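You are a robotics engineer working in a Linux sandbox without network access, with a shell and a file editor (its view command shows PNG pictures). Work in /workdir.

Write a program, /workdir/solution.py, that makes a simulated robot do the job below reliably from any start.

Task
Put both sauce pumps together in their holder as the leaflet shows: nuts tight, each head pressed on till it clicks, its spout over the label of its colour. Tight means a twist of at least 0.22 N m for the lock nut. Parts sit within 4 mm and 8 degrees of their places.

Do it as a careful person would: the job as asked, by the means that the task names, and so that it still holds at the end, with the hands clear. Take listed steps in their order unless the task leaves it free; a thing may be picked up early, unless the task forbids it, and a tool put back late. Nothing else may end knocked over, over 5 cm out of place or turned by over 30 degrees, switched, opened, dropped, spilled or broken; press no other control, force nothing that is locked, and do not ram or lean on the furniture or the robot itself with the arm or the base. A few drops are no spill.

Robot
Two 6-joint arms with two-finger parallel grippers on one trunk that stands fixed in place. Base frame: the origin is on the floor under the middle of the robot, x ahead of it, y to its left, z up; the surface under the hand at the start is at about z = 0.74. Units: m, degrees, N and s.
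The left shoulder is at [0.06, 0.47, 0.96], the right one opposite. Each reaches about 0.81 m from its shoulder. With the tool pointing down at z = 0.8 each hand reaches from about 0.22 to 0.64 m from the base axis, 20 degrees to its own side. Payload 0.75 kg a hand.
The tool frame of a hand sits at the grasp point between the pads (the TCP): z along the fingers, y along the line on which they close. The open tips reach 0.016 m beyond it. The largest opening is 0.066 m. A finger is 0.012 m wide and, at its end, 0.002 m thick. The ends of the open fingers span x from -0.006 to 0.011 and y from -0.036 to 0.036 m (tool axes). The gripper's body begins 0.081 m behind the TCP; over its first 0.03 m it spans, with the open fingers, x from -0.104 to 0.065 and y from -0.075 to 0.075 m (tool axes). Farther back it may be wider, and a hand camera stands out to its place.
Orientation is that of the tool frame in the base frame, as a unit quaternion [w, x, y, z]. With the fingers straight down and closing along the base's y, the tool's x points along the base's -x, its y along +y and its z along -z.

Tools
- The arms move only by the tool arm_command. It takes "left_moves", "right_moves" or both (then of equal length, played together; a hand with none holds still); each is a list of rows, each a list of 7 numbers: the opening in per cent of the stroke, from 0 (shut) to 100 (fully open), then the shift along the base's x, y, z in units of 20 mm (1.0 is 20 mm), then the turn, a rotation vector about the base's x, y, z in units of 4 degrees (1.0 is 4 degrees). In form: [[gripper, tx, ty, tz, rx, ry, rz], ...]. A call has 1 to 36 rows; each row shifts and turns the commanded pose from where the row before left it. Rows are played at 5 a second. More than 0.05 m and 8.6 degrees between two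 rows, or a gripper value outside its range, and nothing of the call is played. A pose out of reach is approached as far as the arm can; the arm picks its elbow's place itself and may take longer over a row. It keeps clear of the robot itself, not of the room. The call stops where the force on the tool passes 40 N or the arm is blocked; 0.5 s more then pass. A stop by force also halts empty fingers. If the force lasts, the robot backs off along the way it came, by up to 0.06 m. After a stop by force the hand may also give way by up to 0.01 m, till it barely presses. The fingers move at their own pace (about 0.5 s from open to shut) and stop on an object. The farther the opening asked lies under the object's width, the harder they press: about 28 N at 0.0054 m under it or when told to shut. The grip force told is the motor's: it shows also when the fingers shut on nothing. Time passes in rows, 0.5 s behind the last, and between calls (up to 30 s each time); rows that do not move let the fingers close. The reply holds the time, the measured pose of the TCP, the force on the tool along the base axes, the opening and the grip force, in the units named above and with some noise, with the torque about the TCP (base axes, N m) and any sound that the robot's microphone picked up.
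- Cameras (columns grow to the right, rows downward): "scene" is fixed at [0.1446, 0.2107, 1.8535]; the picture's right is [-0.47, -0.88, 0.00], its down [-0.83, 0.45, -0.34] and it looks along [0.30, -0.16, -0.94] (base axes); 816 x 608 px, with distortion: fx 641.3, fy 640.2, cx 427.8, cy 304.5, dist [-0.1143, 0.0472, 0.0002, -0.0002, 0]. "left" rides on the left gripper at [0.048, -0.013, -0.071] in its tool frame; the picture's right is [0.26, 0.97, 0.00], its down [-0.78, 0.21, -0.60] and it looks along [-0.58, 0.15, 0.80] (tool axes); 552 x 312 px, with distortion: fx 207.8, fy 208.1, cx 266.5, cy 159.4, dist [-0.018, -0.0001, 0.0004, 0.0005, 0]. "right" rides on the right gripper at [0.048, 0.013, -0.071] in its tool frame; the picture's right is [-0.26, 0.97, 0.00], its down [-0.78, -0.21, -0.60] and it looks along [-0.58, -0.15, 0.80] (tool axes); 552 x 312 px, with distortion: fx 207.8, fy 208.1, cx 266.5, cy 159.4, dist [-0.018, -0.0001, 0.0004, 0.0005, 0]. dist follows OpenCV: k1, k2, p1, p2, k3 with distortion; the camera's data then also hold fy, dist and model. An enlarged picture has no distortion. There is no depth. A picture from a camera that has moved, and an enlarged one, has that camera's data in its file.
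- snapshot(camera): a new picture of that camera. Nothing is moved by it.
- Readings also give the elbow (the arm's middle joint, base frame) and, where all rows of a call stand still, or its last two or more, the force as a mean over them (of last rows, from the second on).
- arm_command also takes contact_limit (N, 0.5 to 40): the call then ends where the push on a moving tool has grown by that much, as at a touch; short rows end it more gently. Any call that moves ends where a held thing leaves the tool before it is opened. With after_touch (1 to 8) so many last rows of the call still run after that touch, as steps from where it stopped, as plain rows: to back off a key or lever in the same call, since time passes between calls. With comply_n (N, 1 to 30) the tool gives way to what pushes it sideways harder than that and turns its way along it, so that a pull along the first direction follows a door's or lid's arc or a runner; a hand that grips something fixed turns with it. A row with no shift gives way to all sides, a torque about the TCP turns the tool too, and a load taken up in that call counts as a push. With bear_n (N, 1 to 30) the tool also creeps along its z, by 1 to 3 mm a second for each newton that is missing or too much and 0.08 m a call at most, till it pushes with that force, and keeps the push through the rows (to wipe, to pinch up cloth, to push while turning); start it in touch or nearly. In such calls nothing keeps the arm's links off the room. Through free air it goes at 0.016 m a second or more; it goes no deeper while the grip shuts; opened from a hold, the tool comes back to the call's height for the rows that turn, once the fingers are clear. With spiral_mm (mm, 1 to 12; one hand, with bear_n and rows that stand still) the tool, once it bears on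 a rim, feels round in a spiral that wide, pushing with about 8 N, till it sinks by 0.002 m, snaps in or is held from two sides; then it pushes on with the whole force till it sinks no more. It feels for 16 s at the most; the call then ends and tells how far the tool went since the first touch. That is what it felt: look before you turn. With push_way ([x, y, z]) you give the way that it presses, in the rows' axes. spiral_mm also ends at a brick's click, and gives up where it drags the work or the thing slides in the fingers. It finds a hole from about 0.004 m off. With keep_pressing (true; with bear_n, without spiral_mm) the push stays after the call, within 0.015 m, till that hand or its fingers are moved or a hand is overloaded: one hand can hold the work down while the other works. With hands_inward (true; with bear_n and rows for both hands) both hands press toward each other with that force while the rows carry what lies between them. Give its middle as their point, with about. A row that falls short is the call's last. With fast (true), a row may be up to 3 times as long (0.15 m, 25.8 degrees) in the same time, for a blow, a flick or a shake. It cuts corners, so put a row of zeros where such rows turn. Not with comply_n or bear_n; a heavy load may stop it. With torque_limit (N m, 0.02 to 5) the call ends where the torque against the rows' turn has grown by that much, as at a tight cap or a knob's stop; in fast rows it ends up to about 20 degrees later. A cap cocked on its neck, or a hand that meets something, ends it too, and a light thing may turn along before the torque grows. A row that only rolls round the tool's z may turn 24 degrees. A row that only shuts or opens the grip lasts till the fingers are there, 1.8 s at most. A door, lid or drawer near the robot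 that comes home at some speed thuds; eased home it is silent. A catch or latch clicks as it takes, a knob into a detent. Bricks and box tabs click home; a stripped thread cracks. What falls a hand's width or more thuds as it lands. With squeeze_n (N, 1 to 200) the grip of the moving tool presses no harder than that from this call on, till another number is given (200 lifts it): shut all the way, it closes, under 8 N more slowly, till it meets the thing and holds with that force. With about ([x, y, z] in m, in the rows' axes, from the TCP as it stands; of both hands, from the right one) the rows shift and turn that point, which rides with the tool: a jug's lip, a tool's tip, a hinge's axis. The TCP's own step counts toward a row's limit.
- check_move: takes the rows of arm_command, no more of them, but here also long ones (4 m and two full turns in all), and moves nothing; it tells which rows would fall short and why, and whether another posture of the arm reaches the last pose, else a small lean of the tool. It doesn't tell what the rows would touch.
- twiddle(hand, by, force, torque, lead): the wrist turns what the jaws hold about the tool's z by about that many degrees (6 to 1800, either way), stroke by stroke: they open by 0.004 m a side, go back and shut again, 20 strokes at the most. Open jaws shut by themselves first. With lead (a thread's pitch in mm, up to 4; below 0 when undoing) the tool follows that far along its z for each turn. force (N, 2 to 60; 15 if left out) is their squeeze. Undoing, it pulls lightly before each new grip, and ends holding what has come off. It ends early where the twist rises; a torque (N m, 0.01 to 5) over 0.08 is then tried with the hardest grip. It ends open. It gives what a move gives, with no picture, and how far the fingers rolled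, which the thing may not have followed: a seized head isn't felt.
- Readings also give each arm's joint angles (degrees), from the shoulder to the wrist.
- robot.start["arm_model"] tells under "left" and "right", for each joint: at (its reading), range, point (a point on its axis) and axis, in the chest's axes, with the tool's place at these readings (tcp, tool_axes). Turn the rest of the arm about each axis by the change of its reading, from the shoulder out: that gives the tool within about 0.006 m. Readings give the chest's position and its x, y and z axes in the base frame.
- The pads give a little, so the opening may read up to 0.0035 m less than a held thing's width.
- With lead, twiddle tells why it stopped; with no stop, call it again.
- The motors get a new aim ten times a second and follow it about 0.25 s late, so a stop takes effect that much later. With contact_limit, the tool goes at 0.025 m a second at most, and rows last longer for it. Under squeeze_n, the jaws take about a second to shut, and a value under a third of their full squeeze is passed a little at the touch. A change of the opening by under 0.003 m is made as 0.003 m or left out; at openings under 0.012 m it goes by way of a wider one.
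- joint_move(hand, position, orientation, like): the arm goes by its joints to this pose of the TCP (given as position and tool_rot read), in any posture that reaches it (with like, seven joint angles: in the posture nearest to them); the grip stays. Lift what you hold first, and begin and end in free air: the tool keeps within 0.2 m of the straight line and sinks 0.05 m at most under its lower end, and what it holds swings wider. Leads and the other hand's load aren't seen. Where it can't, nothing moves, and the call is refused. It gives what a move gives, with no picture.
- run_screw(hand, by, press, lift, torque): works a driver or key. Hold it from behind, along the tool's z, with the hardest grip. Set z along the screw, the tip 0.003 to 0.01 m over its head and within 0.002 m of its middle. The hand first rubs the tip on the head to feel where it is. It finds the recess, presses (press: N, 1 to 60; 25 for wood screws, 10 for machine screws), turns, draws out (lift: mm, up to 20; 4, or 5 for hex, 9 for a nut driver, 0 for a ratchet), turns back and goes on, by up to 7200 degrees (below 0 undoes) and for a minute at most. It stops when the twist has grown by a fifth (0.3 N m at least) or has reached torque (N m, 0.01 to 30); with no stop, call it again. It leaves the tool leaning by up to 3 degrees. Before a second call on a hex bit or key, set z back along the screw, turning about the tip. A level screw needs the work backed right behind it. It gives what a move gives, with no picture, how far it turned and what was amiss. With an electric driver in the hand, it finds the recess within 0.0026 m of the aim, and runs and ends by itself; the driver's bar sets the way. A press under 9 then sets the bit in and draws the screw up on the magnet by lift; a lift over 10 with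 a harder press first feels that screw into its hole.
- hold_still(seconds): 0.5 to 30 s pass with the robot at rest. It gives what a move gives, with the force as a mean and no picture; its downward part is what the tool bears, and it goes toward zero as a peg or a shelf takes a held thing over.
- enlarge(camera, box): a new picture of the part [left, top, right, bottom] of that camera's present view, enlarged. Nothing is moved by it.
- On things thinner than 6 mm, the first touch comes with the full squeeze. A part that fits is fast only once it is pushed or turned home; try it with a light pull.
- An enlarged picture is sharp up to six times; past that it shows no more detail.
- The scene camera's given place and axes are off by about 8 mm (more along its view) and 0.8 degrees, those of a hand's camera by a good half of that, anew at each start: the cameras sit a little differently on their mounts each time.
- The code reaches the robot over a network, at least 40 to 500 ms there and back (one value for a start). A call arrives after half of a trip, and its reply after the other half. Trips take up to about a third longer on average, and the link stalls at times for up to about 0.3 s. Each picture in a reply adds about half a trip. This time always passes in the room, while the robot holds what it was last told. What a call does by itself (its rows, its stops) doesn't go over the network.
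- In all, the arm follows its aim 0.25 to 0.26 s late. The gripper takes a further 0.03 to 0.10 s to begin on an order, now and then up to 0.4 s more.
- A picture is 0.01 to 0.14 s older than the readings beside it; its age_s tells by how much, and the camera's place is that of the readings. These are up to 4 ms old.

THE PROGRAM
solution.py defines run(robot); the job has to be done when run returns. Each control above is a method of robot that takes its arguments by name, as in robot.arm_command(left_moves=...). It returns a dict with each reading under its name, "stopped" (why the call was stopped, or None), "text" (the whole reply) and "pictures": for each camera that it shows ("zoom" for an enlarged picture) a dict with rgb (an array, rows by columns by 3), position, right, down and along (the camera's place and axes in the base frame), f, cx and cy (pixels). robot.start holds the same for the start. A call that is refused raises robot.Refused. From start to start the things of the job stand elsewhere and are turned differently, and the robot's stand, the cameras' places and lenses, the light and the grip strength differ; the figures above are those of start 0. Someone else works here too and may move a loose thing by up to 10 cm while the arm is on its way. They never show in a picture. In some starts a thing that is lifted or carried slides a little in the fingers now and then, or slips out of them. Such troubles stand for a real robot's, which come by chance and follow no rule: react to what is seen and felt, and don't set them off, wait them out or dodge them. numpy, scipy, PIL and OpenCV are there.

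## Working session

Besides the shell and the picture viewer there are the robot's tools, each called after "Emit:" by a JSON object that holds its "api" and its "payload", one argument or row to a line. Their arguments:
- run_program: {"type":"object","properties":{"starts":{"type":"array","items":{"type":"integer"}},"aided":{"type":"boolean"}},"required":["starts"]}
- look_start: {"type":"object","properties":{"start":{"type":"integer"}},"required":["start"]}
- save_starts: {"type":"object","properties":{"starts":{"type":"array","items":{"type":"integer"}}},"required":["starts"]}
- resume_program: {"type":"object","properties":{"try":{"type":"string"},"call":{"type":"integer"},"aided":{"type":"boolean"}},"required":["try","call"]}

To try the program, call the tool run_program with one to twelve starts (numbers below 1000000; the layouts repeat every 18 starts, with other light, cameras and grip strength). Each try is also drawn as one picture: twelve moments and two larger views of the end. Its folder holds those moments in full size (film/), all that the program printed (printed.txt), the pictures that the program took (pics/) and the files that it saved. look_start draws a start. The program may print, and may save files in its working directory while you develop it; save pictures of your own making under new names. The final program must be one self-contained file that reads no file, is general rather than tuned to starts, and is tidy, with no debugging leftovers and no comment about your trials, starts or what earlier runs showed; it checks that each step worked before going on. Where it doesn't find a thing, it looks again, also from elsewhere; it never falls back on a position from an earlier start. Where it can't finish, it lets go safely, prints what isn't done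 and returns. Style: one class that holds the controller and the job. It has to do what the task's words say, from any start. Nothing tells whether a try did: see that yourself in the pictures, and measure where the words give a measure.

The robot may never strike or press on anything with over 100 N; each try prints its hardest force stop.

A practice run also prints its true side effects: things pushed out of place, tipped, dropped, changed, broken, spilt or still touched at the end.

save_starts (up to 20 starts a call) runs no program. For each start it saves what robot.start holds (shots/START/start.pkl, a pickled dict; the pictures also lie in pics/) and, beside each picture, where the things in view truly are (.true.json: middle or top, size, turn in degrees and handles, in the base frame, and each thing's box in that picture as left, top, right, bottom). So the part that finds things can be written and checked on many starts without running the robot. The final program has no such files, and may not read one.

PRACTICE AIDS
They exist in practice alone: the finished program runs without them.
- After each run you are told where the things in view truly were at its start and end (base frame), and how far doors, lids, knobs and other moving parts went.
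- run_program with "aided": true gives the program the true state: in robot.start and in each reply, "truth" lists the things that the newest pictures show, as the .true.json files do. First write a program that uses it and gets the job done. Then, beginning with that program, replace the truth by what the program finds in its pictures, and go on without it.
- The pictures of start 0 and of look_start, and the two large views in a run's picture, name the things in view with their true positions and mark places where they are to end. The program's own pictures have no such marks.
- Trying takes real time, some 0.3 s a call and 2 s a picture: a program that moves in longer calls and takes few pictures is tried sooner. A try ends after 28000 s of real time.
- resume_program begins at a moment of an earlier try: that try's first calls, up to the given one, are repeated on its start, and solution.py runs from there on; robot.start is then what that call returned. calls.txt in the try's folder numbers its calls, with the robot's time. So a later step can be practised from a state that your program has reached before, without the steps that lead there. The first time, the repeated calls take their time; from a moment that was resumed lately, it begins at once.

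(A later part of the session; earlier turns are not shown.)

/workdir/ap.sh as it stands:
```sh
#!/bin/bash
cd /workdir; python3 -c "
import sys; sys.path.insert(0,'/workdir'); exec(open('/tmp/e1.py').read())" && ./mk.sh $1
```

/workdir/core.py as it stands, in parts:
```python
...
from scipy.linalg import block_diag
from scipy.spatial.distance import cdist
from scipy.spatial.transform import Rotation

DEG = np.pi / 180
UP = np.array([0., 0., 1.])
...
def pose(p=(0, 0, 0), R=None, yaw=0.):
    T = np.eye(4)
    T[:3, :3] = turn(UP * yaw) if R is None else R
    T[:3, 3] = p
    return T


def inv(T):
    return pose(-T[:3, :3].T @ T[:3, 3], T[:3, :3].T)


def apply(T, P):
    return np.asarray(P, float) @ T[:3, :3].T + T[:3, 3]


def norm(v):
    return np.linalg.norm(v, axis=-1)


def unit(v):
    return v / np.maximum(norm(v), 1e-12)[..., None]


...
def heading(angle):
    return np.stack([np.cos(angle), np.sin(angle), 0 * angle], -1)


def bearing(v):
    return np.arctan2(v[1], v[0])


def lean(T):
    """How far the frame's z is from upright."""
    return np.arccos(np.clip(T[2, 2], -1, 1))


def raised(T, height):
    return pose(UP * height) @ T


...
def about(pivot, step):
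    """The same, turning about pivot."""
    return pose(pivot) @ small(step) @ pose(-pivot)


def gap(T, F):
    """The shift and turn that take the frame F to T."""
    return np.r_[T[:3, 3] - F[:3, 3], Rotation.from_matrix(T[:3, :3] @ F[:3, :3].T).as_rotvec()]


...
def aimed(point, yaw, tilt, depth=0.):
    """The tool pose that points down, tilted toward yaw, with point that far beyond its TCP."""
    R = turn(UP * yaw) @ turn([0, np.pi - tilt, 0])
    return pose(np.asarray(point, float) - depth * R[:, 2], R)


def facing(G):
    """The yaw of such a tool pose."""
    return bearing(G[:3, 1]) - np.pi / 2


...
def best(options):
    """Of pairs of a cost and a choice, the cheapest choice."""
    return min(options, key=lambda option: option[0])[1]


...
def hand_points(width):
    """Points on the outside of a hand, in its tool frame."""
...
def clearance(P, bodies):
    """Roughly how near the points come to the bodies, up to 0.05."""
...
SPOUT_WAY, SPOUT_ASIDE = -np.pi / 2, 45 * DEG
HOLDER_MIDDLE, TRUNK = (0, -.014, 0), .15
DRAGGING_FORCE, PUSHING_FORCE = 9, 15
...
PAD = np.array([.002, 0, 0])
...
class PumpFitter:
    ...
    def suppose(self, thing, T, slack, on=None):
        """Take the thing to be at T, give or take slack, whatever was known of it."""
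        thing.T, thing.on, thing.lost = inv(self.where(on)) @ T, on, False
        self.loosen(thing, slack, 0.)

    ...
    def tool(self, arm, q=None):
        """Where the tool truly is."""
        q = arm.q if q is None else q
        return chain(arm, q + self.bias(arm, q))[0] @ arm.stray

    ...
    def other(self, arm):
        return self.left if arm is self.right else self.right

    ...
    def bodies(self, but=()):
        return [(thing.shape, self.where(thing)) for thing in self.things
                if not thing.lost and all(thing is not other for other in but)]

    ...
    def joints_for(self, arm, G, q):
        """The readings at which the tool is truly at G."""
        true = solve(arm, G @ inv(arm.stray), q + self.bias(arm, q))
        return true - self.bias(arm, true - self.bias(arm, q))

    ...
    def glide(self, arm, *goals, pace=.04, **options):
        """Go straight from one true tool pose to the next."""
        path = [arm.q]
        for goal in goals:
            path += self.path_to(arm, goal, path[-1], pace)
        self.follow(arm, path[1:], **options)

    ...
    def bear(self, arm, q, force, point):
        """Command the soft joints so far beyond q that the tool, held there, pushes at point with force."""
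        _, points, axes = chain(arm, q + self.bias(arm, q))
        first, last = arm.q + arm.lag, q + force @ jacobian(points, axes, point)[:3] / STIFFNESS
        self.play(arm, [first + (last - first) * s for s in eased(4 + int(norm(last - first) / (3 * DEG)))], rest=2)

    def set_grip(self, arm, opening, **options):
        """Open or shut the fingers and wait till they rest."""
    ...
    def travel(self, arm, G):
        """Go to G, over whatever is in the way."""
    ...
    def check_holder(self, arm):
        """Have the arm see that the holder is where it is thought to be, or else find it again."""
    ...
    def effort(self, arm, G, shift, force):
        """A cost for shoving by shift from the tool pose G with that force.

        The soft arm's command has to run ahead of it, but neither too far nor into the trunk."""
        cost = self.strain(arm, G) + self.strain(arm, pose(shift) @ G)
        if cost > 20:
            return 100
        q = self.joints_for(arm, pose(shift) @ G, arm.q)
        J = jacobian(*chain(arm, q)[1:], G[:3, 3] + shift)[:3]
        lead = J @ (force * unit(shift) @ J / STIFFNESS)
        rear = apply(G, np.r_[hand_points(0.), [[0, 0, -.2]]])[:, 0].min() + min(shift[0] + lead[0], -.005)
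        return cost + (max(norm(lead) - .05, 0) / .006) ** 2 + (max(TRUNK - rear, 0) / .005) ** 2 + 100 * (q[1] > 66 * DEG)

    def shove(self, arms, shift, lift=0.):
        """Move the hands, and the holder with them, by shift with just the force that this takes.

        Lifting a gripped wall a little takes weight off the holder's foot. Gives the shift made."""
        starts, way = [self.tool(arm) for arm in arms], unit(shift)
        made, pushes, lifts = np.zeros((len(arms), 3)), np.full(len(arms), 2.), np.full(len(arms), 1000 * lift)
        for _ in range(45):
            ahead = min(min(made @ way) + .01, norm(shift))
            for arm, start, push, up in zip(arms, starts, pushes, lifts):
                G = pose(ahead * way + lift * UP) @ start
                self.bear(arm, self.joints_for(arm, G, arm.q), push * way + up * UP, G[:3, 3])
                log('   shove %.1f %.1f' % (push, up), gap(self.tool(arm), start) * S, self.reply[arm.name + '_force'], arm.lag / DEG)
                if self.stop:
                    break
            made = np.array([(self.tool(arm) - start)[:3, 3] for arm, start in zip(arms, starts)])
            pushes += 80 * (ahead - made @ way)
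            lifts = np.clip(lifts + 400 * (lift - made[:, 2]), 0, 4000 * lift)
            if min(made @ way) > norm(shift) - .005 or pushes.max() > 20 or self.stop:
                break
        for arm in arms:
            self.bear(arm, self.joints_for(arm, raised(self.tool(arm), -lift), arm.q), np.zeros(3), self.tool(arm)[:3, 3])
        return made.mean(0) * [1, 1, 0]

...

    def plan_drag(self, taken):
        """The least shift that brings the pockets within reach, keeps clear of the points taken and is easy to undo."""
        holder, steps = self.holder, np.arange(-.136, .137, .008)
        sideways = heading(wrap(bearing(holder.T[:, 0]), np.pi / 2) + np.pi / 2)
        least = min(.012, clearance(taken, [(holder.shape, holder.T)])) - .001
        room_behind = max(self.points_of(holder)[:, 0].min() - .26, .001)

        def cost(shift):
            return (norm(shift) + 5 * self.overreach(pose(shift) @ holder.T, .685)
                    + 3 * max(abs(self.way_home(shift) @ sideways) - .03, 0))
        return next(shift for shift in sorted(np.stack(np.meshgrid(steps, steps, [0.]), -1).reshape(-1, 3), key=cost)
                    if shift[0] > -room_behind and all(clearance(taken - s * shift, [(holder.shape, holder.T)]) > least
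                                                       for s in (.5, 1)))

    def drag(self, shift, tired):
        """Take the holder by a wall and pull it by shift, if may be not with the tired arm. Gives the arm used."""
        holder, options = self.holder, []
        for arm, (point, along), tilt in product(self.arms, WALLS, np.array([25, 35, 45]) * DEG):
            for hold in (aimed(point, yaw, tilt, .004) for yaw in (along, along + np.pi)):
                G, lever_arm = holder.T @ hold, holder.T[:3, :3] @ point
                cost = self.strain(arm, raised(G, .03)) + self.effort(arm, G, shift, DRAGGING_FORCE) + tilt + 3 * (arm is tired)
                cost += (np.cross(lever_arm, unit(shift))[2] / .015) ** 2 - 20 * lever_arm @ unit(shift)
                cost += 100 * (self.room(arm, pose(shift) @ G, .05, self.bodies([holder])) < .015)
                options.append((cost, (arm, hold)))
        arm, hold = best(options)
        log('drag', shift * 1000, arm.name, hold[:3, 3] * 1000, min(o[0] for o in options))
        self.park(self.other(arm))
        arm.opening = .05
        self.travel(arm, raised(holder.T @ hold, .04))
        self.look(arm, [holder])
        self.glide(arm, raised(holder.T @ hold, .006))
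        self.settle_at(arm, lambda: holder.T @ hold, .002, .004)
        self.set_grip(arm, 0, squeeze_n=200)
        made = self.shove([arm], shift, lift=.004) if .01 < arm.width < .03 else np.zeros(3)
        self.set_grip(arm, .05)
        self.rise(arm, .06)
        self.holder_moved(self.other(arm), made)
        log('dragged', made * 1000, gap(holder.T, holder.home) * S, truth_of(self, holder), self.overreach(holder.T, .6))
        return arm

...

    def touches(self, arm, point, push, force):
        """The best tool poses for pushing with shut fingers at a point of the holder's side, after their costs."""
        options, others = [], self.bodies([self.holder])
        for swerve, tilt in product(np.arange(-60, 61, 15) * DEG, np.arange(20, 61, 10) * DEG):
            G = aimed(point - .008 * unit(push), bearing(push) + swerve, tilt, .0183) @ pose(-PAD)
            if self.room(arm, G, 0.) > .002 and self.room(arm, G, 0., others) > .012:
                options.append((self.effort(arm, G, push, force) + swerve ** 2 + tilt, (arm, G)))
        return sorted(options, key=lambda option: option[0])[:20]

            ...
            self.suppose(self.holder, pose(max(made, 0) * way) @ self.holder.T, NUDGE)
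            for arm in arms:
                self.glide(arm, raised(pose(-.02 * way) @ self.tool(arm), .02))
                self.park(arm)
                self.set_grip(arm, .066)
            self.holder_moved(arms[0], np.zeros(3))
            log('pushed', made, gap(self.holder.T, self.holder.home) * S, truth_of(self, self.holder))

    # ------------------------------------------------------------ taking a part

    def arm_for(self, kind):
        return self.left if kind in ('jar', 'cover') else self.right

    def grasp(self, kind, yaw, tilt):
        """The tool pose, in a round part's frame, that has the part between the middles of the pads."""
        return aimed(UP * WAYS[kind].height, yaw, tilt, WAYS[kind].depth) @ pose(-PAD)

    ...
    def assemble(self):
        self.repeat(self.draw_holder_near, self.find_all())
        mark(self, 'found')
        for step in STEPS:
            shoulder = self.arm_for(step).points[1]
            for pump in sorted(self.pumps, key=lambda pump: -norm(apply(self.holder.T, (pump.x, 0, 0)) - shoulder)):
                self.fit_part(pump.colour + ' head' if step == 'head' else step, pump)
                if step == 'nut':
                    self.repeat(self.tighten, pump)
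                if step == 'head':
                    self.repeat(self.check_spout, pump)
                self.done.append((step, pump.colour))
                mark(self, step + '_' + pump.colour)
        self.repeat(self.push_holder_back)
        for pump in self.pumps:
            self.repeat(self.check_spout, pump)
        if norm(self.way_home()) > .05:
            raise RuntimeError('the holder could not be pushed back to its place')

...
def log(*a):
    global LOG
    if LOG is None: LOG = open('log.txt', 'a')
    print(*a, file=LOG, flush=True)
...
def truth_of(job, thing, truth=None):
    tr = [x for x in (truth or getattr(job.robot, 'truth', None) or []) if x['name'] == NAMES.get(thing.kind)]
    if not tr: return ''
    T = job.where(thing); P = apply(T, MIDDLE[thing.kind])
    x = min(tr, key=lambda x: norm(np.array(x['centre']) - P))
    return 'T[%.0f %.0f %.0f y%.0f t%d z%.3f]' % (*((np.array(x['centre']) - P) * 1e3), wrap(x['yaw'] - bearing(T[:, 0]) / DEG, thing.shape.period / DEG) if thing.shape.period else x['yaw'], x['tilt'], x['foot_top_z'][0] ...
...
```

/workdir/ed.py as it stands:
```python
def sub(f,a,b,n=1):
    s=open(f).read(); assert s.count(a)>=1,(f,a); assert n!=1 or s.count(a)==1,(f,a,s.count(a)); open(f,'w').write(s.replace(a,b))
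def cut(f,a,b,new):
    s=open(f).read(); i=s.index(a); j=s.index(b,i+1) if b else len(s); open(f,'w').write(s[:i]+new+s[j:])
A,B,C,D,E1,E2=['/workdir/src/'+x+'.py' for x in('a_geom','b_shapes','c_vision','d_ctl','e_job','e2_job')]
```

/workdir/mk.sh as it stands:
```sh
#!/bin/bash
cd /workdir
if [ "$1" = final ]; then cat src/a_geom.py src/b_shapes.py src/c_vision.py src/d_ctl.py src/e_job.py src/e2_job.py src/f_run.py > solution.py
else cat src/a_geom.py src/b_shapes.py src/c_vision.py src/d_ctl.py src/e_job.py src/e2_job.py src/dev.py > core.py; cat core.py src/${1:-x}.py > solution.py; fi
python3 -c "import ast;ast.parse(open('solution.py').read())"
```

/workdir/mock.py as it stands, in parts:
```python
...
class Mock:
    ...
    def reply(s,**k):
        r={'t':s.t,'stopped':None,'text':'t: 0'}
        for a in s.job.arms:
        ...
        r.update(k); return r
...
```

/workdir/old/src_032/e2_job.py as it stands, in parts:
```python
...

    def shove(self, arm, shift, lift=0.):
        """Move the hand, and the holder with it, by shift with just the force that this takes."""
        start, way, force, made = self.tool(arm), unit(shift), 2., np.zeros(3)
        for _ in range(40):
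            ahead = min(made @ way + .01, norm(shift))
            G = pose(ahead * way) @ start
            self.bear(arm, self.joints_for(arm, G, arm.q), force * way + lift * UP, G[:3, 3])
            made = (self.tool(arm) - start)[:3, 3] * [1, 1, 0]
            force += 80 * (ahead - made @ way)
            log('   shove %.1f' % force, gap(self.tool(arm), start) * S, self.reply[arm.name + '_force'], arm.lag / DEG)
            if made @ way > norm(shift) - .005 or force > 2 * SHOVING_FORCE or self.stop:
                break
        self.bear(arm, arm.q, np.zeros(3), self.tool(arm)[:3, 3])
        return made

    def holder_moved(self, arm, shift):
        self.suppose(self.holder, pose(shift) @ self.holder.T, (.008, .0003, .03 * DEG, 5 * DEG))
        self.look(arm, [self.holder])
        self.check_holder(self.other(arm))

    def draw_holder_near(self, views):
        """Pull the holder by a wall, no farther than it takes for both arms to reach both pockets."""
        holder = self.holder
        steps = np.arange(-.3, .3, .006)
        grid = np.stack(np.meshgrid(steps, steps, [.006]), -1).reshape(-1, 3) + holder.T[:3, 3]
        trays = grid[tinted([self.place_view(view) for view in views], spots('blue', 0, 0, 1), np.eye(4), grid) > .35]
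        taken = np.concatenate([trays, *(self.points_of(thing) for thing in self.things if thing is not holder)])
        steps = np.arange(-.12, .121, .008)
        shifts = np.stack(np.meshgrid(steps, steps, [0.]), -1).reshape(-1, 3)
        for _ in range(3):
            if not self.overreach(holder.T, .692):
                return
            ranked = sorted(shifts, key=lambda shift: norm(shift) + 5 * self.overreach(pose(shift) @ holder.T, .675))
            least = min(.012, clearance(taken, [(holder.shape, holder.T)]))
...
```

View /workdir/runs/033_start215/film.png

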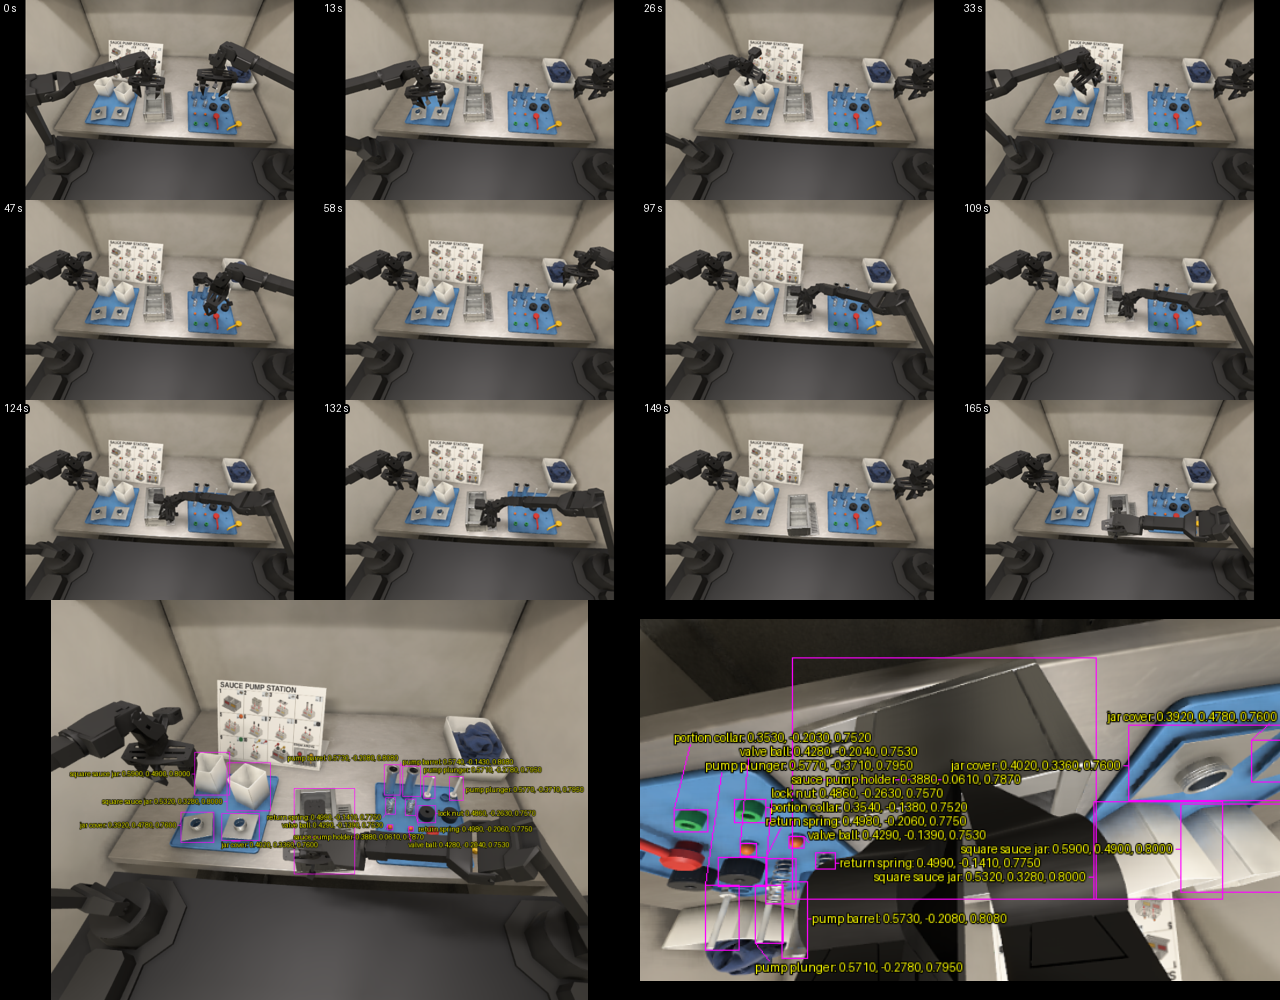

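```bash
cd /workdir && cat > /tmp/e1.py <<'EOF'
from ed import *
sub(A, "from scipy.spatial.distance import cdist\n", "")
cut(D, "HOLDER_MIDDLE, TRUNK", "WALLS =", '''HOLDER_MIDDLE, FOOT_RADIUS, TRUNK = (0, -.014, 0), .12, .15
DRAGGING_FORCE, PUSHING_FORCE = 10, 14
SIDES = ((0., (-.122, 0, .045), .035), (np.pi / 2, (0, -.0615, .045), .08),
         (np.pi, (.122, 0, .045), .035), (-np.pi / 2, (0, .0615, .045), .08))
''')
sub(E2, "(max(norm(lead) - .05, 0) / .006) ** 2", "(max(norm(lead) - .055, 0) / .006) ** 2")
cut(E2, "    def shove(self", "    def plan_drag", '''    def shove(self, arm, shift, lift=0.):
        """Move the hand, and the holder with it, by shift with just the force that this takes.

        Lifting a gripped wall a little takes weight off the holder's foot. Gives the shift made."""
        start, way, made, push, up = self.tool(arm), unit(shift), np.zeros(3), 2., 1000 * lift
        for _ in range(45):
            ahead = min(made @ way + .01, norm(shift))
            G = pose(ahead * way + lift * UP) @ start
            self.bear(arm, self.joints_for(arm, G, arm.q), push * way + up * UP, G[:3, 3])
            log('   shove %.1f %.1f' % (push, up), gap(self.tool(arm), start) * S, self.reply[arm.name + '_force'], arm.lag / DEG)
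            made = (self.tool(arm) - start)[:3, 3]
            push, up = push + 80 * (ahead - made @ way), np.clip(up + 400 * (lift - made[2]), 0, 4000 * lift)
            if made @ way > norm(shift) - .005 or push > 22 or self.stop:
                break
        self.bear(arm, self.joints_for(arm, raised(self.tool(arm), -lift), arm.q), np.zeros(3), self.tool(arm)[:3, 3])
        return made * [1, 1, 0]

    def holder_moved(self, arm, T):
        """The arm has moved the holder to about T. Have the other one see where it is."""
        self.suppose(self.holder, T, (.008, .0003, .03 * DEG, 5 * DEG))
        self.check_holder(self.other(arm))

    def way_home(self, T):
        """The shift and the turn that would take the holder from T back to where it stood."""
        home = self.holder.home
        return (apply(home, HOLDER_MIDDLE) - apply(T, HOLDER_MIDDLE)) * [1, 1, 0], gap(home, T)[5]

    def misplaced(self, T):
        """How far the holder at T is out of place, a turn of 30 degrees counting as 0.05."""
        shift, angle = self.way_home(T)
        return np.hypot(norm(shift), .05 * angle / (30 * DEG))

''')
sub(E2, "abs(self.way_home(shift) @ sideways)", "abs(self.way_home(pose(shift) @ holder.T)[0] @ sideways)")
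sub(E2, "self.shove([arm], shift, lift=.004)", "self.shove(arm, shift, lift=.004)")
sub(E2, "self.holder_moved(self.other(arm), made)", "self.holder_moved(arm, pose(made) @ holder.T)")
cut(E2, "    def touches(self", "    # ------------------------------------------------------------ taking a part", '''    def pushed(self, point, shift):
        """Where the holder ends when that point is pushed by shift, and the share of its friction that this takes."""
        middle = apply(self.holder.T, HOLDER_MIDDLE)
        aside = np.cross(point - middle, unit(shift))[2] / FOOT_RADIUS
        share = 1 / np.hypot(1, aside)
        return about(middle, np.r_[shift, 0, 0, norm(shift) * aside / FOOT_RADIUS] * share ** 2) @ self.holder.T, share

    def plan_push(self, friction):
        """The arm, tool pose, point and shift of the push that brings the holder nearest to its place.

        The fingertips slide on the holder's sides, so it can only be pushed square to one of them."""
        T, others, options = self.holder.T, self.bodies([self.holder]), [(100, None)]
        for (inward, middle, span), aside, length in product(SIDES, (-1, -.5, 0, .5, 1), (.025, .05, .08)):
            way = T[:3, :3] @ heading(inward)
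            point = apply(T, middle) + aside * span * np.cross(UP, way)
            end, share = self.pushed(point, length * way)
            if self.misplaced(end) > self.misplaced(T) - .3 * length:
                continue
            for swerve, tilt in product(np.arange(-45, 46, 15) * DEG, np.arange(20, 61, 10) * DEG):
                G = aimed(point - .008 * way, bearing(way) + swerve, tilt, .0183) @ pose(-PAD)
                hand = apply(G, hand_points(0.))
                if clearance(hand, self.bodies()) > .002 and clearance(hand, others) > .012:
                    cost = 100 * self.misplaced(end) + swerve ** 2 + tilt
                    options += [(cost + self.effort(arm, G, length * way, share * friction), (arm, G, point, length * way))
                                for arm in self.arms]
        if best(options):  # log
            arm, G, point, shift = best(options)  # log
            log('  touch', arm.name, shift * 1000, apply(inv(T), point) * 1000, round(facing(G) / DEG), round(180 - lean(G) / DEG), min(o[0] for o in options), self.effort(arm, G, shift, friction * self.pushed(point, shift)[1]))
        return best(options)

    def push_holder_back(self):
        """Push the holder with shut fingers till it stands near where it stood."""
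        holder, friction = self.holder, PUSHING_FORCE
        for _ in range(7):
            log('push back', self.way_home(holder.T)[0] * 1000, self.way_home(holder.T)[1] / DEG)
            plan = self.misplaced(holder.T) > .043 and self.plan_push(friction)
            if not plan:
                return
            (arm, G, point, shift), planned = plan, holder.T
            way = unit(shift)
            self.check_holder(arm)
            G = pose(-.008 * way) @ holder.T @ inv(planned) @ G
            arm.opening = 0
            self.travel(arm, raised(G, .07))
            self.glide(arm, G, pace=.012)
            if self.stop:
                raise RuntimeError(f'the {arm.name} hand met something beside the holder')
            made = max(self.shove(arm, shift + .016 * way) @ way - .014, .001)
            friction *= 1.15 if made < norm(shift) / 2 else 1
            self.glide(arm, raised(pose(-.02 * way) @ self.tool(arm), .02))
            self.set_grip(arm, .066)
            expected = self.pushed(point, made * way)[0]  # log
            self.holder_moved(arm, self.pushed(point, made * way)[0])
            log('pushed', made, gap(holder.T, expected) * S, truth_of(self, holder))

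''')
sub(E2, "if norm(self.way_home()) > .05:", "if norm(self.way_home(self.holder.T)[0]) > .05:")
EOF
./ap.sh pb && timeout 560 python3 mock.py 1 11 12 15 17 2>&1 | grep -v "tighten\|turn head"
```

```text
layout 1
   drag [-112.   -8.    0.] left [ 0.   27.29 91.28] 1.2495253805398432
   dragged [-109.72   -7.84    0.  ] [-109.72   -7.84    0.      0.      0.      0.  ]  0.08735434345665594
   push back [109.72   7.84   0.  ] 0.0
     touch left [ 76.5  -23.39   0.  ] [ 0.  61.5 45. ] -17 40 6.018552996971777 0.7613709053257711
   push back [31.3  31.81  0.  ] -3.1110671249737877e-15
     touch right [14.62 47.82  0.  ] [-122.    0.   45.] 58 30 2.98431963651415 0.06419055297724657
   push back [ 16.31 -17.25   0.  ] 2.8577233632859698
Both pumps are put together.
   t 1599 calls 461 cpu 28 stretch 0.598 minpitch 17 hands 0.196 ('left', ['pick', 'settle_at', 'approach'], array([0.4 , 0.34, 0.77])) roll 79 spin 150 
layout 11
   drag [-88. -32.   0.] right [ 42.83 -54.    90.83] 2.920532613327718
   dragged [-84.58 -30.76   0.  ] [-84.58 -30.76   0.     0.     0.     0.  ]  0.08562977563708163
   push back [84.58 30.76  0.  ] 0.0
     touch left [79.95  2.79  0.  ] [-80.  -61.5  45. ] 17 60 8.682597509570234 2.518402102432542
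   push back [27.85 28.78  0.  ] 18.070206077173093
     touch right [13.84 48.05  0.  ] [122.  35.  45.] 59 40 4.349744283505988 0.9916219568182743
   push back [ 15.51 -14.05   0.  ] 9.380861570061931
Both pumps are put together.
   t 1645 calls 470 cpu 28 stretch 0.599 minpitch 17 hands 0.154 ('right', ['repeat', 'push_holder_back', 'glide'], array([ 0.49, -0.11,  0.79])) roll 82 spin 140 
layout 12
   drag [-72. -24.   0.] right [-114.5    -2.29   91.28] 1.768472912473164
   dragged [-72. -24.   0.] [-72. -24.   0.   0.   0.   0.]  0.08606912029969571
   push back [72. 24.  0.] 0.0
     touch right [73.08 32.54  0.  ] [-122.  -35.   45.] 39 30 4.690801722711354 2.7743860855448137
   push back [-0.68 -8.36  0.  ] -6.648024565783085
Both pumps are put together.
   t 1630 calls 474 cpu 28 stretch 0.598 minpitch 17 hands 0.153 ('left', ['pick', 'settle_at', 'approach'], array([0.38, 0.43, 0.77])) roll 89 spin 163 
layout 15
   drag [-40. -24.   0.] right [-41.69  54.    91.63] -0.22903915006860043
   dragged [-40. -24.   0.] [-40. -24.   0.   0.   0.   0.]  0.08302041869608456
   push back [40. 24.  0.] 0.0
     touch left [24.86 -2.61  0.  ] [80.  61.5 45. ] -21 30 4.5428231741978 0.3874341430436643
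   push back [22.1  25.88  0.  ] 5.729477725869327
Both pumps are put together.
   t 1615 calls 458 cpu 27 stretch 0.598 minpitch 18 hands 0.156 ('right', ['pick', 'settle_at', 'approach'], array([ 0.41, -0.27,  0.77])) roll 83 spin 149 
layout 17
   drag [-80. -40.   0.] right [-114.5   -27.29   91.28] 0.538554088965268
   dragged [-80. -40.   0.] [-80. -40.   0.   0.   0.   0.]  0.08564459391994095
   push back [80. 40.  0.] 0.0
     touch left [79.56  8.36  0.  ] [-122.   35.   45.] 6 30 20.501612480505774 15.838154400095156
   push back [10.1  32.65  0.  ] 13.702423809308257
Both pumps are put together.
   t 1709 calls 501 cpu 29 stretch 0.597 minpitch 17 hands 0.156 ('left', ['pick', 'settle_at', 'approach'], array([0.4 , 0.34, 0.77])) roll 81 spin 152 
```

Emit:
{"api": "run_program", "payload": {
  "starts": [199,209,213,215,233],
  "aided": true
}}

```text
start 199: the program ran to its end; ended at 243 s after 107 calls; force stops 0; side effects: none; picture: runs/034_start199/film.png
truly, at the start (base frame, m): sauce pump holder middle [0.525, 0.066, 0.787], turned 73.0 degrees; square sauce jar middle [0.548, 0.48, 0.8], turned -87.0 degrees; jar cover middle [0.44, 0.45, 0.76], turned 6.0 degrees; pump barrel middle [0.585, -0.141, 0.808], turned -90.0 degrees; pump plunger middle [0.602, -0.401, 0.79], turned -100.0 degrees; return spring middle [0.51, -0.141, 0.775], turned -90.0 degrees; valve ball middle [0.44, -0.141, 0.753], turned -90.0 degrees; portion collar middle [0.365, -0.141, 0.752], turned -90.0 degrees; square sauce jar middle [0.556, 0.344, 0.8], turned -87.0 degrees; jar cover middle [0.406, 0.336, 0.76], turned -87.0 degrees; pump barrel middle [0.585, -0.206, 0.808], turned -90.0 degrees; pump plunger middle [0.566, -0.301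, 0.795], turned 142.0 degrees; return spring middle [0.51, -0.206, 0.775], turned -90.0 degrees; valve ball middle [0.44, -0.206, 0.753], turned -90.0 degrees; portion collar middle [0.365, -0.206, 0.752], turned -90.0 degrees; lock nut middle [0.5, -0.263, 0.757], turned -90.0 degrees
truly, at the end (base frame, m): sauce pump holder middle [0.497, 0.033, 0.787], turned 75.0 degrees; square sauce jar middle [0.548, 0.48, 0.8], turned -87.0 degrees; jar cover middle [0.44, 0.45, 0.76], turned 6.0 degrees; pump barrel middle [0.59, -0.154, 0.808], turned -91.0 degrees; pump plunger middle [0.602, -0.411, 0.79], turned -102.0 degrees; return spring middle [0.515, -0.153, 0.775], turned -91.0 degrees; valve ball middle [0.444, -0.151, 0.753], turned -92.0 degrees; portion collar middle [0.37, -0.151, 0.752], turned -91.0 degrees; square sauce jar middle [0.556, 0.344, 0.8], turned -87.0 degrees; jar cover middle [0.406, 0.336, 0.76], turned -87.0 degrees; pump barrel middle [0.589, -0.219, 0.808], turned -91.0 degrees; pump plunger middle [0.568, -0.314, 0.795], turned 141.0 degrees; return spring middle [0.514, -0.218, 0.775], turned -91.0 degrees; valve ball middle [0.444, -0.216, 0.753], turned -92.0 degrees; portion collar middle [0.369, -0.216, 0.752], turned -91.0 degrees; lock nut middle [0.503, -0.275, 0.757], turned -91.0 degrees

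start 209: the program ran to its end; ended at 353 s after 157 calls; force stops 0; side effects: none; picture: runs/034_start209/film.png
truly, at the start (base frame, m): sauce pump holder middle [0.502, 0.069, 0.787], turned -88.0 degrees; square sauce jar middle [0.506, 0.494, 0.8], turned 54.0 degrees; jar cover middle [0.377, 0.458, 0.76], turned -94.0 degrees; pump barrel middle [0.585, -0.141, 0.808], turned -90.0 degrees; pump plunger middle [0.556, -0.284, 0.795], turned 41.0 degrees; return spring middle [0.51, -0.141, 0.775], turned -90.0 degrees; valve ball middle [0.44, -0.141, 0.753], turned -90.0 degrees; portion collar middle [0.365, -0.141, 0.752], turned -90.0 degrees; square sauce jar middle [0.586, 0.35, 0.8], turned -133.0 degrees; jar cover middle [0.42, 0.341, 0.76], turned -85.0 degrees; pump barrel middle [0.585, -0.206, 0.808], turned -90.0 degrees; pump plunger middle [0.611, -0.415, 0.79], turned -63.0 degrees; return spring middle [0.51, -0.206, 0.775], turned -90.0 degrees; valve ball middle [0.44, -0.206, 0.753], turned -90.0 degrees; portion collar middle [0.365, -0.206, 0.752], turned -90.0 degrees; lock nut middle [0.5, -0.263, 0.757], turned -90.0 degrees
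truly, at the end (base frame, m): sauce pump holder middle [0.475, 0.072, 0.787], turned -103.0 degrees; square sauce jar middle [0.506, 0.494, 0.8], turned 54.0 degrees; jar cover middle [0.377, 0.458, 0.76], turned -94.0 degrees; pump barrel middle [0.585, -0.141, 0.808], turned -90.0 degrees; pump plunger middle [0.556, -0.284, 0.795], turned 41.0 degrees; return spring middle [0.51, -0.141, 0.775], turned -90.0 degrees; valve ball middle [0.44, -0.141, 0.753], turned -90.0 degrees; portion collar middle [0.365, -0.141, 0.752], turned -90.0 degrees; square sauce jar middle [0.586, 0.35, 0.8], turned -133.0 degrees; jar cover middle [0.42, 0.341, 0.76], turned -85.0 degrees; pump barrel middle [0.585, -0.206, 0.808], turned -90.0 degrees; pump plunger middle [0.611, -0.415, 0.79], turned -63.0 degrees; return spring middle [0.51, -0.206, 0.775], turned -90.0 degrees; valve ball middle [0.44, -0.206, 0.753], turned -90.0 degrees; portion collar middle [0.365, -0.206, 0.752], turned -90.0 degrees; lock nut middle [0.5, -0.263, 0.757], turned -90.0 degrees

start 213: the program ran to its end; ended at 199 s after 95 calls; force stops 0; side effects: none; picture: runs/034_start213/film.png
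truly, at the start (base frame, m): sauce pump holder middle [0.496, 0.062, 0.787], turned 84.0 degrees; square sauce jar middle [0.55, 0.437, 0.8], turned -90.0 degrees; jar cover middle [0.399, 0.446, 0.76], turned -159.0 degrees; pump barrel middle [0.585, -0.141, 0.808], turned -90.0 degrees; pump plunger middle [0.616, -0.292, 0.795], turned 86.0 degrees; return spring middle [0.51, -0.141, 0.775], turned -90.0 degrees; valve ball middle [0.44, -0.141, 0.753], turned -90.0 degrees; portion collar middle [0.365, -0.141, 0.752], turned -90.0 degrees; square sauce jar middle [0.528, 0.327, 0.8], turned 179.0 degrees; jar cover middle [0.4, 0.301, 0.76], turned -90.0 degrees; pump barrel middle [0.585, -0.206, 0.808], turned -90.0 degrees; pump plunger middle [0.591, -0.421, 0.79], turned 158.0 degrees; return spring middle [0.51, -0.206, 0.775], turned -90.0 degrees; valve ball middle [0.44, -0.206, 0.753], turned -90.0 degrees; portion collar middle [0.365, -0.206, 0.752], turned -90.0 degrees; lock nut middle [0.5, -0.263, 0.757], turned -90.0 degrees
truly, at the end (base frame, m): sauce pump holder middle [0.472, 0.043, 0.787], turned 72.0 degrees; square sauce jar middle [0.55, 0.437, 0.8], turned -90.0 degrees; jar cover middle [0.399, 0.446, 0.76], turned -159.0 degrees; pump barrel middle [0.587, -0.146, 0.808], turned -90.0 degrees; pump plunger middle [0.617, -0.297, 0.795], turned 86.0 degrees; return spring middle [0.512, -0.145, 0.775], turned -90.0 degrees; valve ball middle [0.441, -0.144, 0.753], turned -90.0 degrees; portion collar middle [0.367, -0.144, 0.752], turned -90.0 degrees; square sauce jar middle [0.528, 0.327, 0.8], turned 179.0 degrees; jar cover middle [0.4, 0.301, 0.76], turned -90.0 degrees; pump barrel middle [0.586, -0.211, 0.808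], turned -90.0 degrees; pump plunger middle [0.591, -0.421, 0.79], turned 158.0 degrees; return spring middle [0.511, -0.21, 0.775], turned -90.0 degrees; valve ball middle [0.441, -0.209, 0.753], turned -90.0 degrees; portion collar middle [0.366, -0.209, 0.752], turned -90.0 degrees; lock nut middle [0.501, -0.267, 0.757], turned -90.0 degrees

start 215: the program ran to its end; ended at 223 s after 100 calls; force stops 0; side effects: none; picture: runs/034_start215/film.png
truly, at the start (base frame, m): sauce pump holder middle [0.48, 0.096, 0.787], turned 6.0 degrees; square sauce jar middle [0.59, 0.49, 0.8], turned 171.0 degrees; jar cover middle [0.392, 0.478, 0.76], turned 107.0 degrees; pump barrel middle [0.574, -0.143, 0.808], turned -91.0 degrees; pump plunger middle [0.571, -0.278, 0.795], turned -91.0 degrees; return spring middle [0.499, -0.141, 0.775], turned -91.0 degrees; valve ball middle [0.429, -0.139, 0.753], turned -91.0 degrees; portion collar middle [0.354, -0.138, 0.752], turned -91.0 degrees; square sauce jar middle [0.532, 0.328, 0.8], turned -26.0 degrees; jar cover middle [0.402, 0.336, 0.76], turned -91.0 degrees; pump barrel middle [0.573, -0.208, 0.808], turned -91.0 degrees; pump plunger middle [0.577, -0.371, 0.795], turned 110.0 degrees; return spring middle [0.498, -0.206, 0.775], turned -91.0 degrees; valve ball middle [0.428, -0.204, 0.753], turned -91.0 degrees; portion collar middle [0.353, -0.203, 0.752], turned -91.0 degrees; lock nut middle [0.486, -0.263, 0.757], turned -91.0 degrees
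truly, at the end (base frame, m): sauce pump holder middle [0.468, 0.067, 0.787], turned -2.0 degrees; square sauce jar middle [0.59, 0.49, 0.8], turned 171.0 degrees; jar cover middle [0.392, 0.478, 0.76], turned 107.0 degrees; pump barrel middle [0.574, -0.143, 0.808], turned -91.0 degrees; pump plunger middle [0.571, -0.278, 0.795], turned -91.0 degrees; return spring middle [0.499, -0.141, 0.775], turned -91.0 degrees; valve ball middle [0.429, -0.139, 0.753], turned -91.0 degrees; portion collar middle [0.354, -0.138, 0.752], turned -91.0 degrees; square sauce jar middle [0.532, 0.328, 0.8], turned -26.0 degrees; jar cover middle [0.402, 0.336, 0.76], turned -91.0 degrees; pump barrel middle [0.573, -0.208, 0.808], turned -91.0 degrees; pump plunger middle [0.577, -0.371, 0.795], turned 110.0 degrees; return spring middle [0.498, -0.206, 0.775], turned -91.0 degrees; valve ball middle [0.428, -0.204, 0.753], turned -91.0 degrees; portion collar middle [0.353, -0.203, 0.752], turned -91.0 degrees; lock nut middle [0.486, -0.263, 0.757], turned -91.0 degrees

start 233: the program ran to its end; ended at 232 s after 102 calls; force stops 0; side effects: none; picture: runs/034_start233/film.png
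truly, at the start (base frame, m): sauce pump holder middle [0.48, 0.096, 0.787], turned 6.0 degrees; square sauce jar middle [0.59, 0.49, 0.8], turned 171.0 degrees; jar cover middle [0.392, 0.477, 0.76], turned 107.0 degrees; pump barrel middle [0.574, -0.143, 0.808], turned -91.0 degrees; pump plunger middle [0.571, -0.278, 0.795], turned -91.0 degrees; return spring middle [0.499, -0.141, 0.775], turned -91.0 degrees; valve ball middle [0.429, -0.139, 0.753], turned -91.0 degrees; portion collar middle [0.354, -0.138, 0.752], turned -91.0 degrees; square sauce jar middle [0.533, 0.327, 0.8], turned -26.0 degrees; jar cover middle [0.402, 0.335, 0.76], turned -91.0 degrees; pump barrel middle [0.573, -0.208, 0.808], turned -91.0 degrees; pump plunger middle [0.576, -0.371, 0.795], turned 110.0 degrees; return spring middle [0.498, -0.206, 0.775], turned -91.0 degrees; valve ball middle [0.428, -0.204, 0.753], turned -91.0 degrees; portion collar middle [0.353, -0.203, 0.752], turned -91.0 degrees; lock nut middle [0.486, -0.263, 0.757], turned -91.0 degrees
truly, at the end (base frame, m): sauce pump holder middle [0.467, 0.07, 0.787], turned 3.0 degrees; square sauce jar middle [0.59, 0.49, 0.8], turned 171.0 degrees; jar cover middle [0.392, 0.477, 0.76], turned 107.0 degrees; pump barrel middle [0.574, -0.143, 0.808], turned -91.0 degrees; pump plunger middle [0.571, -0.278, 0.795], turned -91.0 degrees; return spring middle [0.499, -0.141, 0.775], turned -91.0 degrees; valve ball middle [0.429, -0.139, 0.753], turned -91.0 degrees; portion collar middle [0.354, -0.138, 0.752], turned -91.0 degrees; square sauce jar middle [0.533, 0.327, 0.8], turned -26.0 degrees; jar cover middle [0.402, 0.335, 0.76], turned -91.0 degrees; pump barrel middle [0.573, -0.208, 0.808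], turned -91.0 degrees; pump plunger middle [0.576, -0.371, 0.795], turned 110.0 degrees; return spring middle [0.498, -0.206, 0.775], turned -91.0 degrees; valve ball middle [0.428, -0.204, 0.753], turned -91.0 degrees; portion collar middle [0.353, -0.203, 0.752], turned -91.0 degrees; lock nut middle [0.486, -0.263, 0.757], turned -91.0 degrees
```

```bash
cd /workdir && for s in 199 209 213 215 233; do echo "=== $s"; sed -n '/mark surveyed/,$p' runs/034_start$s/log.txt | cut -c1-200 | awk '/shove/{last=$0; next} {if(last!="") print last; last=""; print}' | grep -v "look\|mark" | head -30; done
```

```text
=== 199
drag [-112.   -8.    0.] left [ 0.   27.29 91.28] 1.2474634072812512
   shove 8.4 15.4 [-107.15  -16.95    5.42   -0.46   -0.96   -1.5 ] [12.4, -1.4, -9.7] [ 4.42 -2.28  0.37  0.14 -0.36 -0.02]
dragged [-107.15  -16.95    0.  ] [-102.52  -14.57    0.01    0.     -0.01   -1.49] T[-4 -2 -0 y0 t0 z0.740] 0.08527760104568682
push back [102.63  14.92  -0.  ] 1.4948464435846063
  touch left [ 75.93 -25.18   0.05] [ 0.  61.5 45. ] -18 40 6.20278371069024 0.6806373373636105
   shove 9.1 0.0 [ 86.03 -35.56   8.23   0.66  -1.66  -2.68] [-18.5, 7.1, 2.5] [-4.42  0.79 -1.31 -1.1   0.17  0.  ]
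pushed 0.07884524091713184 [ 1.96 10.24  0.05 -0.    0.    3.05] T[-3 -0 -0 y1 t0 z0.740]
push back [27.16 31.16 -0.  ] -0.9309205079210622
=== 209
drag [-96. -24.   0.] right [ 42.29 -54.    91.28] 5.306322311597595
   shove 9.3 16.0 [-101.16   -9.78    4.27    3.23    5.17   -3.11] [16.7, 7.6, -12.2] [ 4.64 -3.37  0.84  0.38  0.98 -0.38]
dragged [-101.16   -9.78    0.  ] [-95.11 -18.68   0.01   0.    -0.01  -7.16] T[-0 0 -0 y-0 t0 z0.740] 0.094618258882611
drag [-16.   0.   0.] left [ -0.   -27.83  90.83] 2.2258628028227854
   shove 8.3 15.3 [-11.56   0.98   1.79   0.22  -1.54   0.46] [11.8, 0.6, -8.8] [ 4.57 -2.48 -0.58 -1.29 -0.47 -2.31]
dragged [-11.56   0.98   0.  ] [-107.31  -12.14    0.05    0.     -0.01   -7.09] T[1 -4 -0 y-0 t0 z0.740] 0.09360726215042448
push back [107.27  10.41  -0.  ] 7.0867929718533285
  touch left [79.72 -6.68  0.04] [-40.   -61.5   45.01] 10 60 8.612337169509964 2.5090680410177777
   shove 7.2 0.0 [96.58 -7.47 10.14  0.81 -1.65 -1.43] [-17.2, 7.0, 1.5] [-3.29  1.   -1.5  -1.21 -0.15 -0.19]
pushed 0.08286930493336463 [ 1.44  2.87  0.04 -0.    0.    2.67] T[3 -7 -0 y-1 t0 z0.740]
push back [32.86 16.6  -0.  ] 16.79164033648332
  touch right [ 6.26 24.2  -0.01] [122.    17.5   44.99] 61 40 5.173663174181929 0.8020685846218147
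   shove 8.9 0.0 [14.93 34.28  2.44  0.95  0.87 -2.3 ] [-5.7, -17.5, 2.6] [ 4.3   0.16 -1.02  1.02  0.05 -0.89]
pushed 0.02292577581130198 [ 1.45 -3.62 -0.04 -0.   -0.   -0.07] T[1 -2 -0 y-1 t0 z0.740]
push back [25.4   1.14 -0.  ] 14.495126903416052
=== 213
drag [-64. -16.   0.] right [-42.29  54.    91.28] 3.9008262451409355
   shove 8.5 16.0 [-68.57  -6.2    3.48   2.04   3.17  -1.99] [13.8, 6.0, -11.9] [ 4.3  -2.81  0.24  1.01  0.77  0.17]
dragged [-68.57  -6.2    0.  ] [-64.83 -11.08   0.09   0.01   0.    -3.96] T[-6 -5 -1 y-2 t0 z0.740] 0.0899830213398819
push back [64.95 12.03 -0.  ] 3.9550081112635915
  touch left [49.35 -8.05  0.02] [40.  61.5 45. ] -24 30 4.32980024592703 0.36634888622992734
   shove 8.3 0.0 [61.5  -8.26  3.78  0.53 -1.26 -1.61] [-16.7, 7.5, 0.2] [-3.38  0.53 -1.37 -0.31  0.07 -0.55]
pushed 0.04802276555422509 [-1.91  6.48  0.06  0.    0.   -0.06] T[-4 -11 -1 y-2 t0 z0.740]
push back [24.24 12.5  -0.  ] 10.898101335872168
=== 215
drag [-88. -40.   0.] right [-114.5   -27.29   91.28] 0.1940024103356066
   shove 7.4 13.4 [-89.1  -30.69   5.51   1.5    1.96   0.23] [12.0, 7.1, -10.6] [ 3.65 -2.26  0.48  1.03  0.29  2.21]
dragged [-89.1  -30.69   0.  ] [-87.92 -35.57   0.21  -0.01   0.     0.25] T[-7 1 -1 y1 t0 z0.740] 0.08931584562391104
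push back [87.86 35.57 -0.  ] -0.2529874719823483
  touch left [79.49  8.98 -0.01] [-122.     35.     45.02] 6 30 22.958668328003967 18.380527677155694
   shove 7.1 0.0 [96.87  9.72  6.21  1.34 -1.88 -2.74] [-15.0, 3.6, 1.5] [-4.19  0.52 -0.68 -1.56 -0.04  0.38]
pushed 0.08334865782367228 [ 6.65  1.52  0.03 -0.    0.    5.34] T[-7 -4 -1 y0 t0 z0.740]
push back [ 8.95 26.19 -0.  ] 8.385411170448702
=== 233
drag [-88. -40.   0.] right [-114.5   -27.29   91.28] 0.24537066734525115
   shove 7.6 12.4 [-91.84 -33.83   5.88   1.15   1.83   0.02] [11.7, 6.8, -12.3] [ 3.78 -1.94  0.46  1.57  0.42  1.39]
dragged [-91.84 -33.83   0.  ] [-91.28 -35.98   0.12   0.     0.     1.2 ] T[-7 1 -0 y1 t0 z0.740] 0.08748170782422637
push back [90.99 35.95 -0.  ] -1.199155057344526
  touch left [79.36 10.13 -0.  ] [-122.    17.5   45. ] -8 30 28.1583830440539 24.15033294248706
   shove 7.8 0.0 [94.79 11.67  5.64  1.29 -1.74 -2.54] [-15.8, 1.7, 1.7] [-4.83  0.61 -0.79 -1.47  0.17  0.38]
pushed 0.08150078896956127 [ 2.38  1.62  0.02  0.   -0.    4.77] T[-6 -2 -0 y0 t0 z0.740]
push back [11.81 24.46 -0.  ] 3.5460495029550816
```

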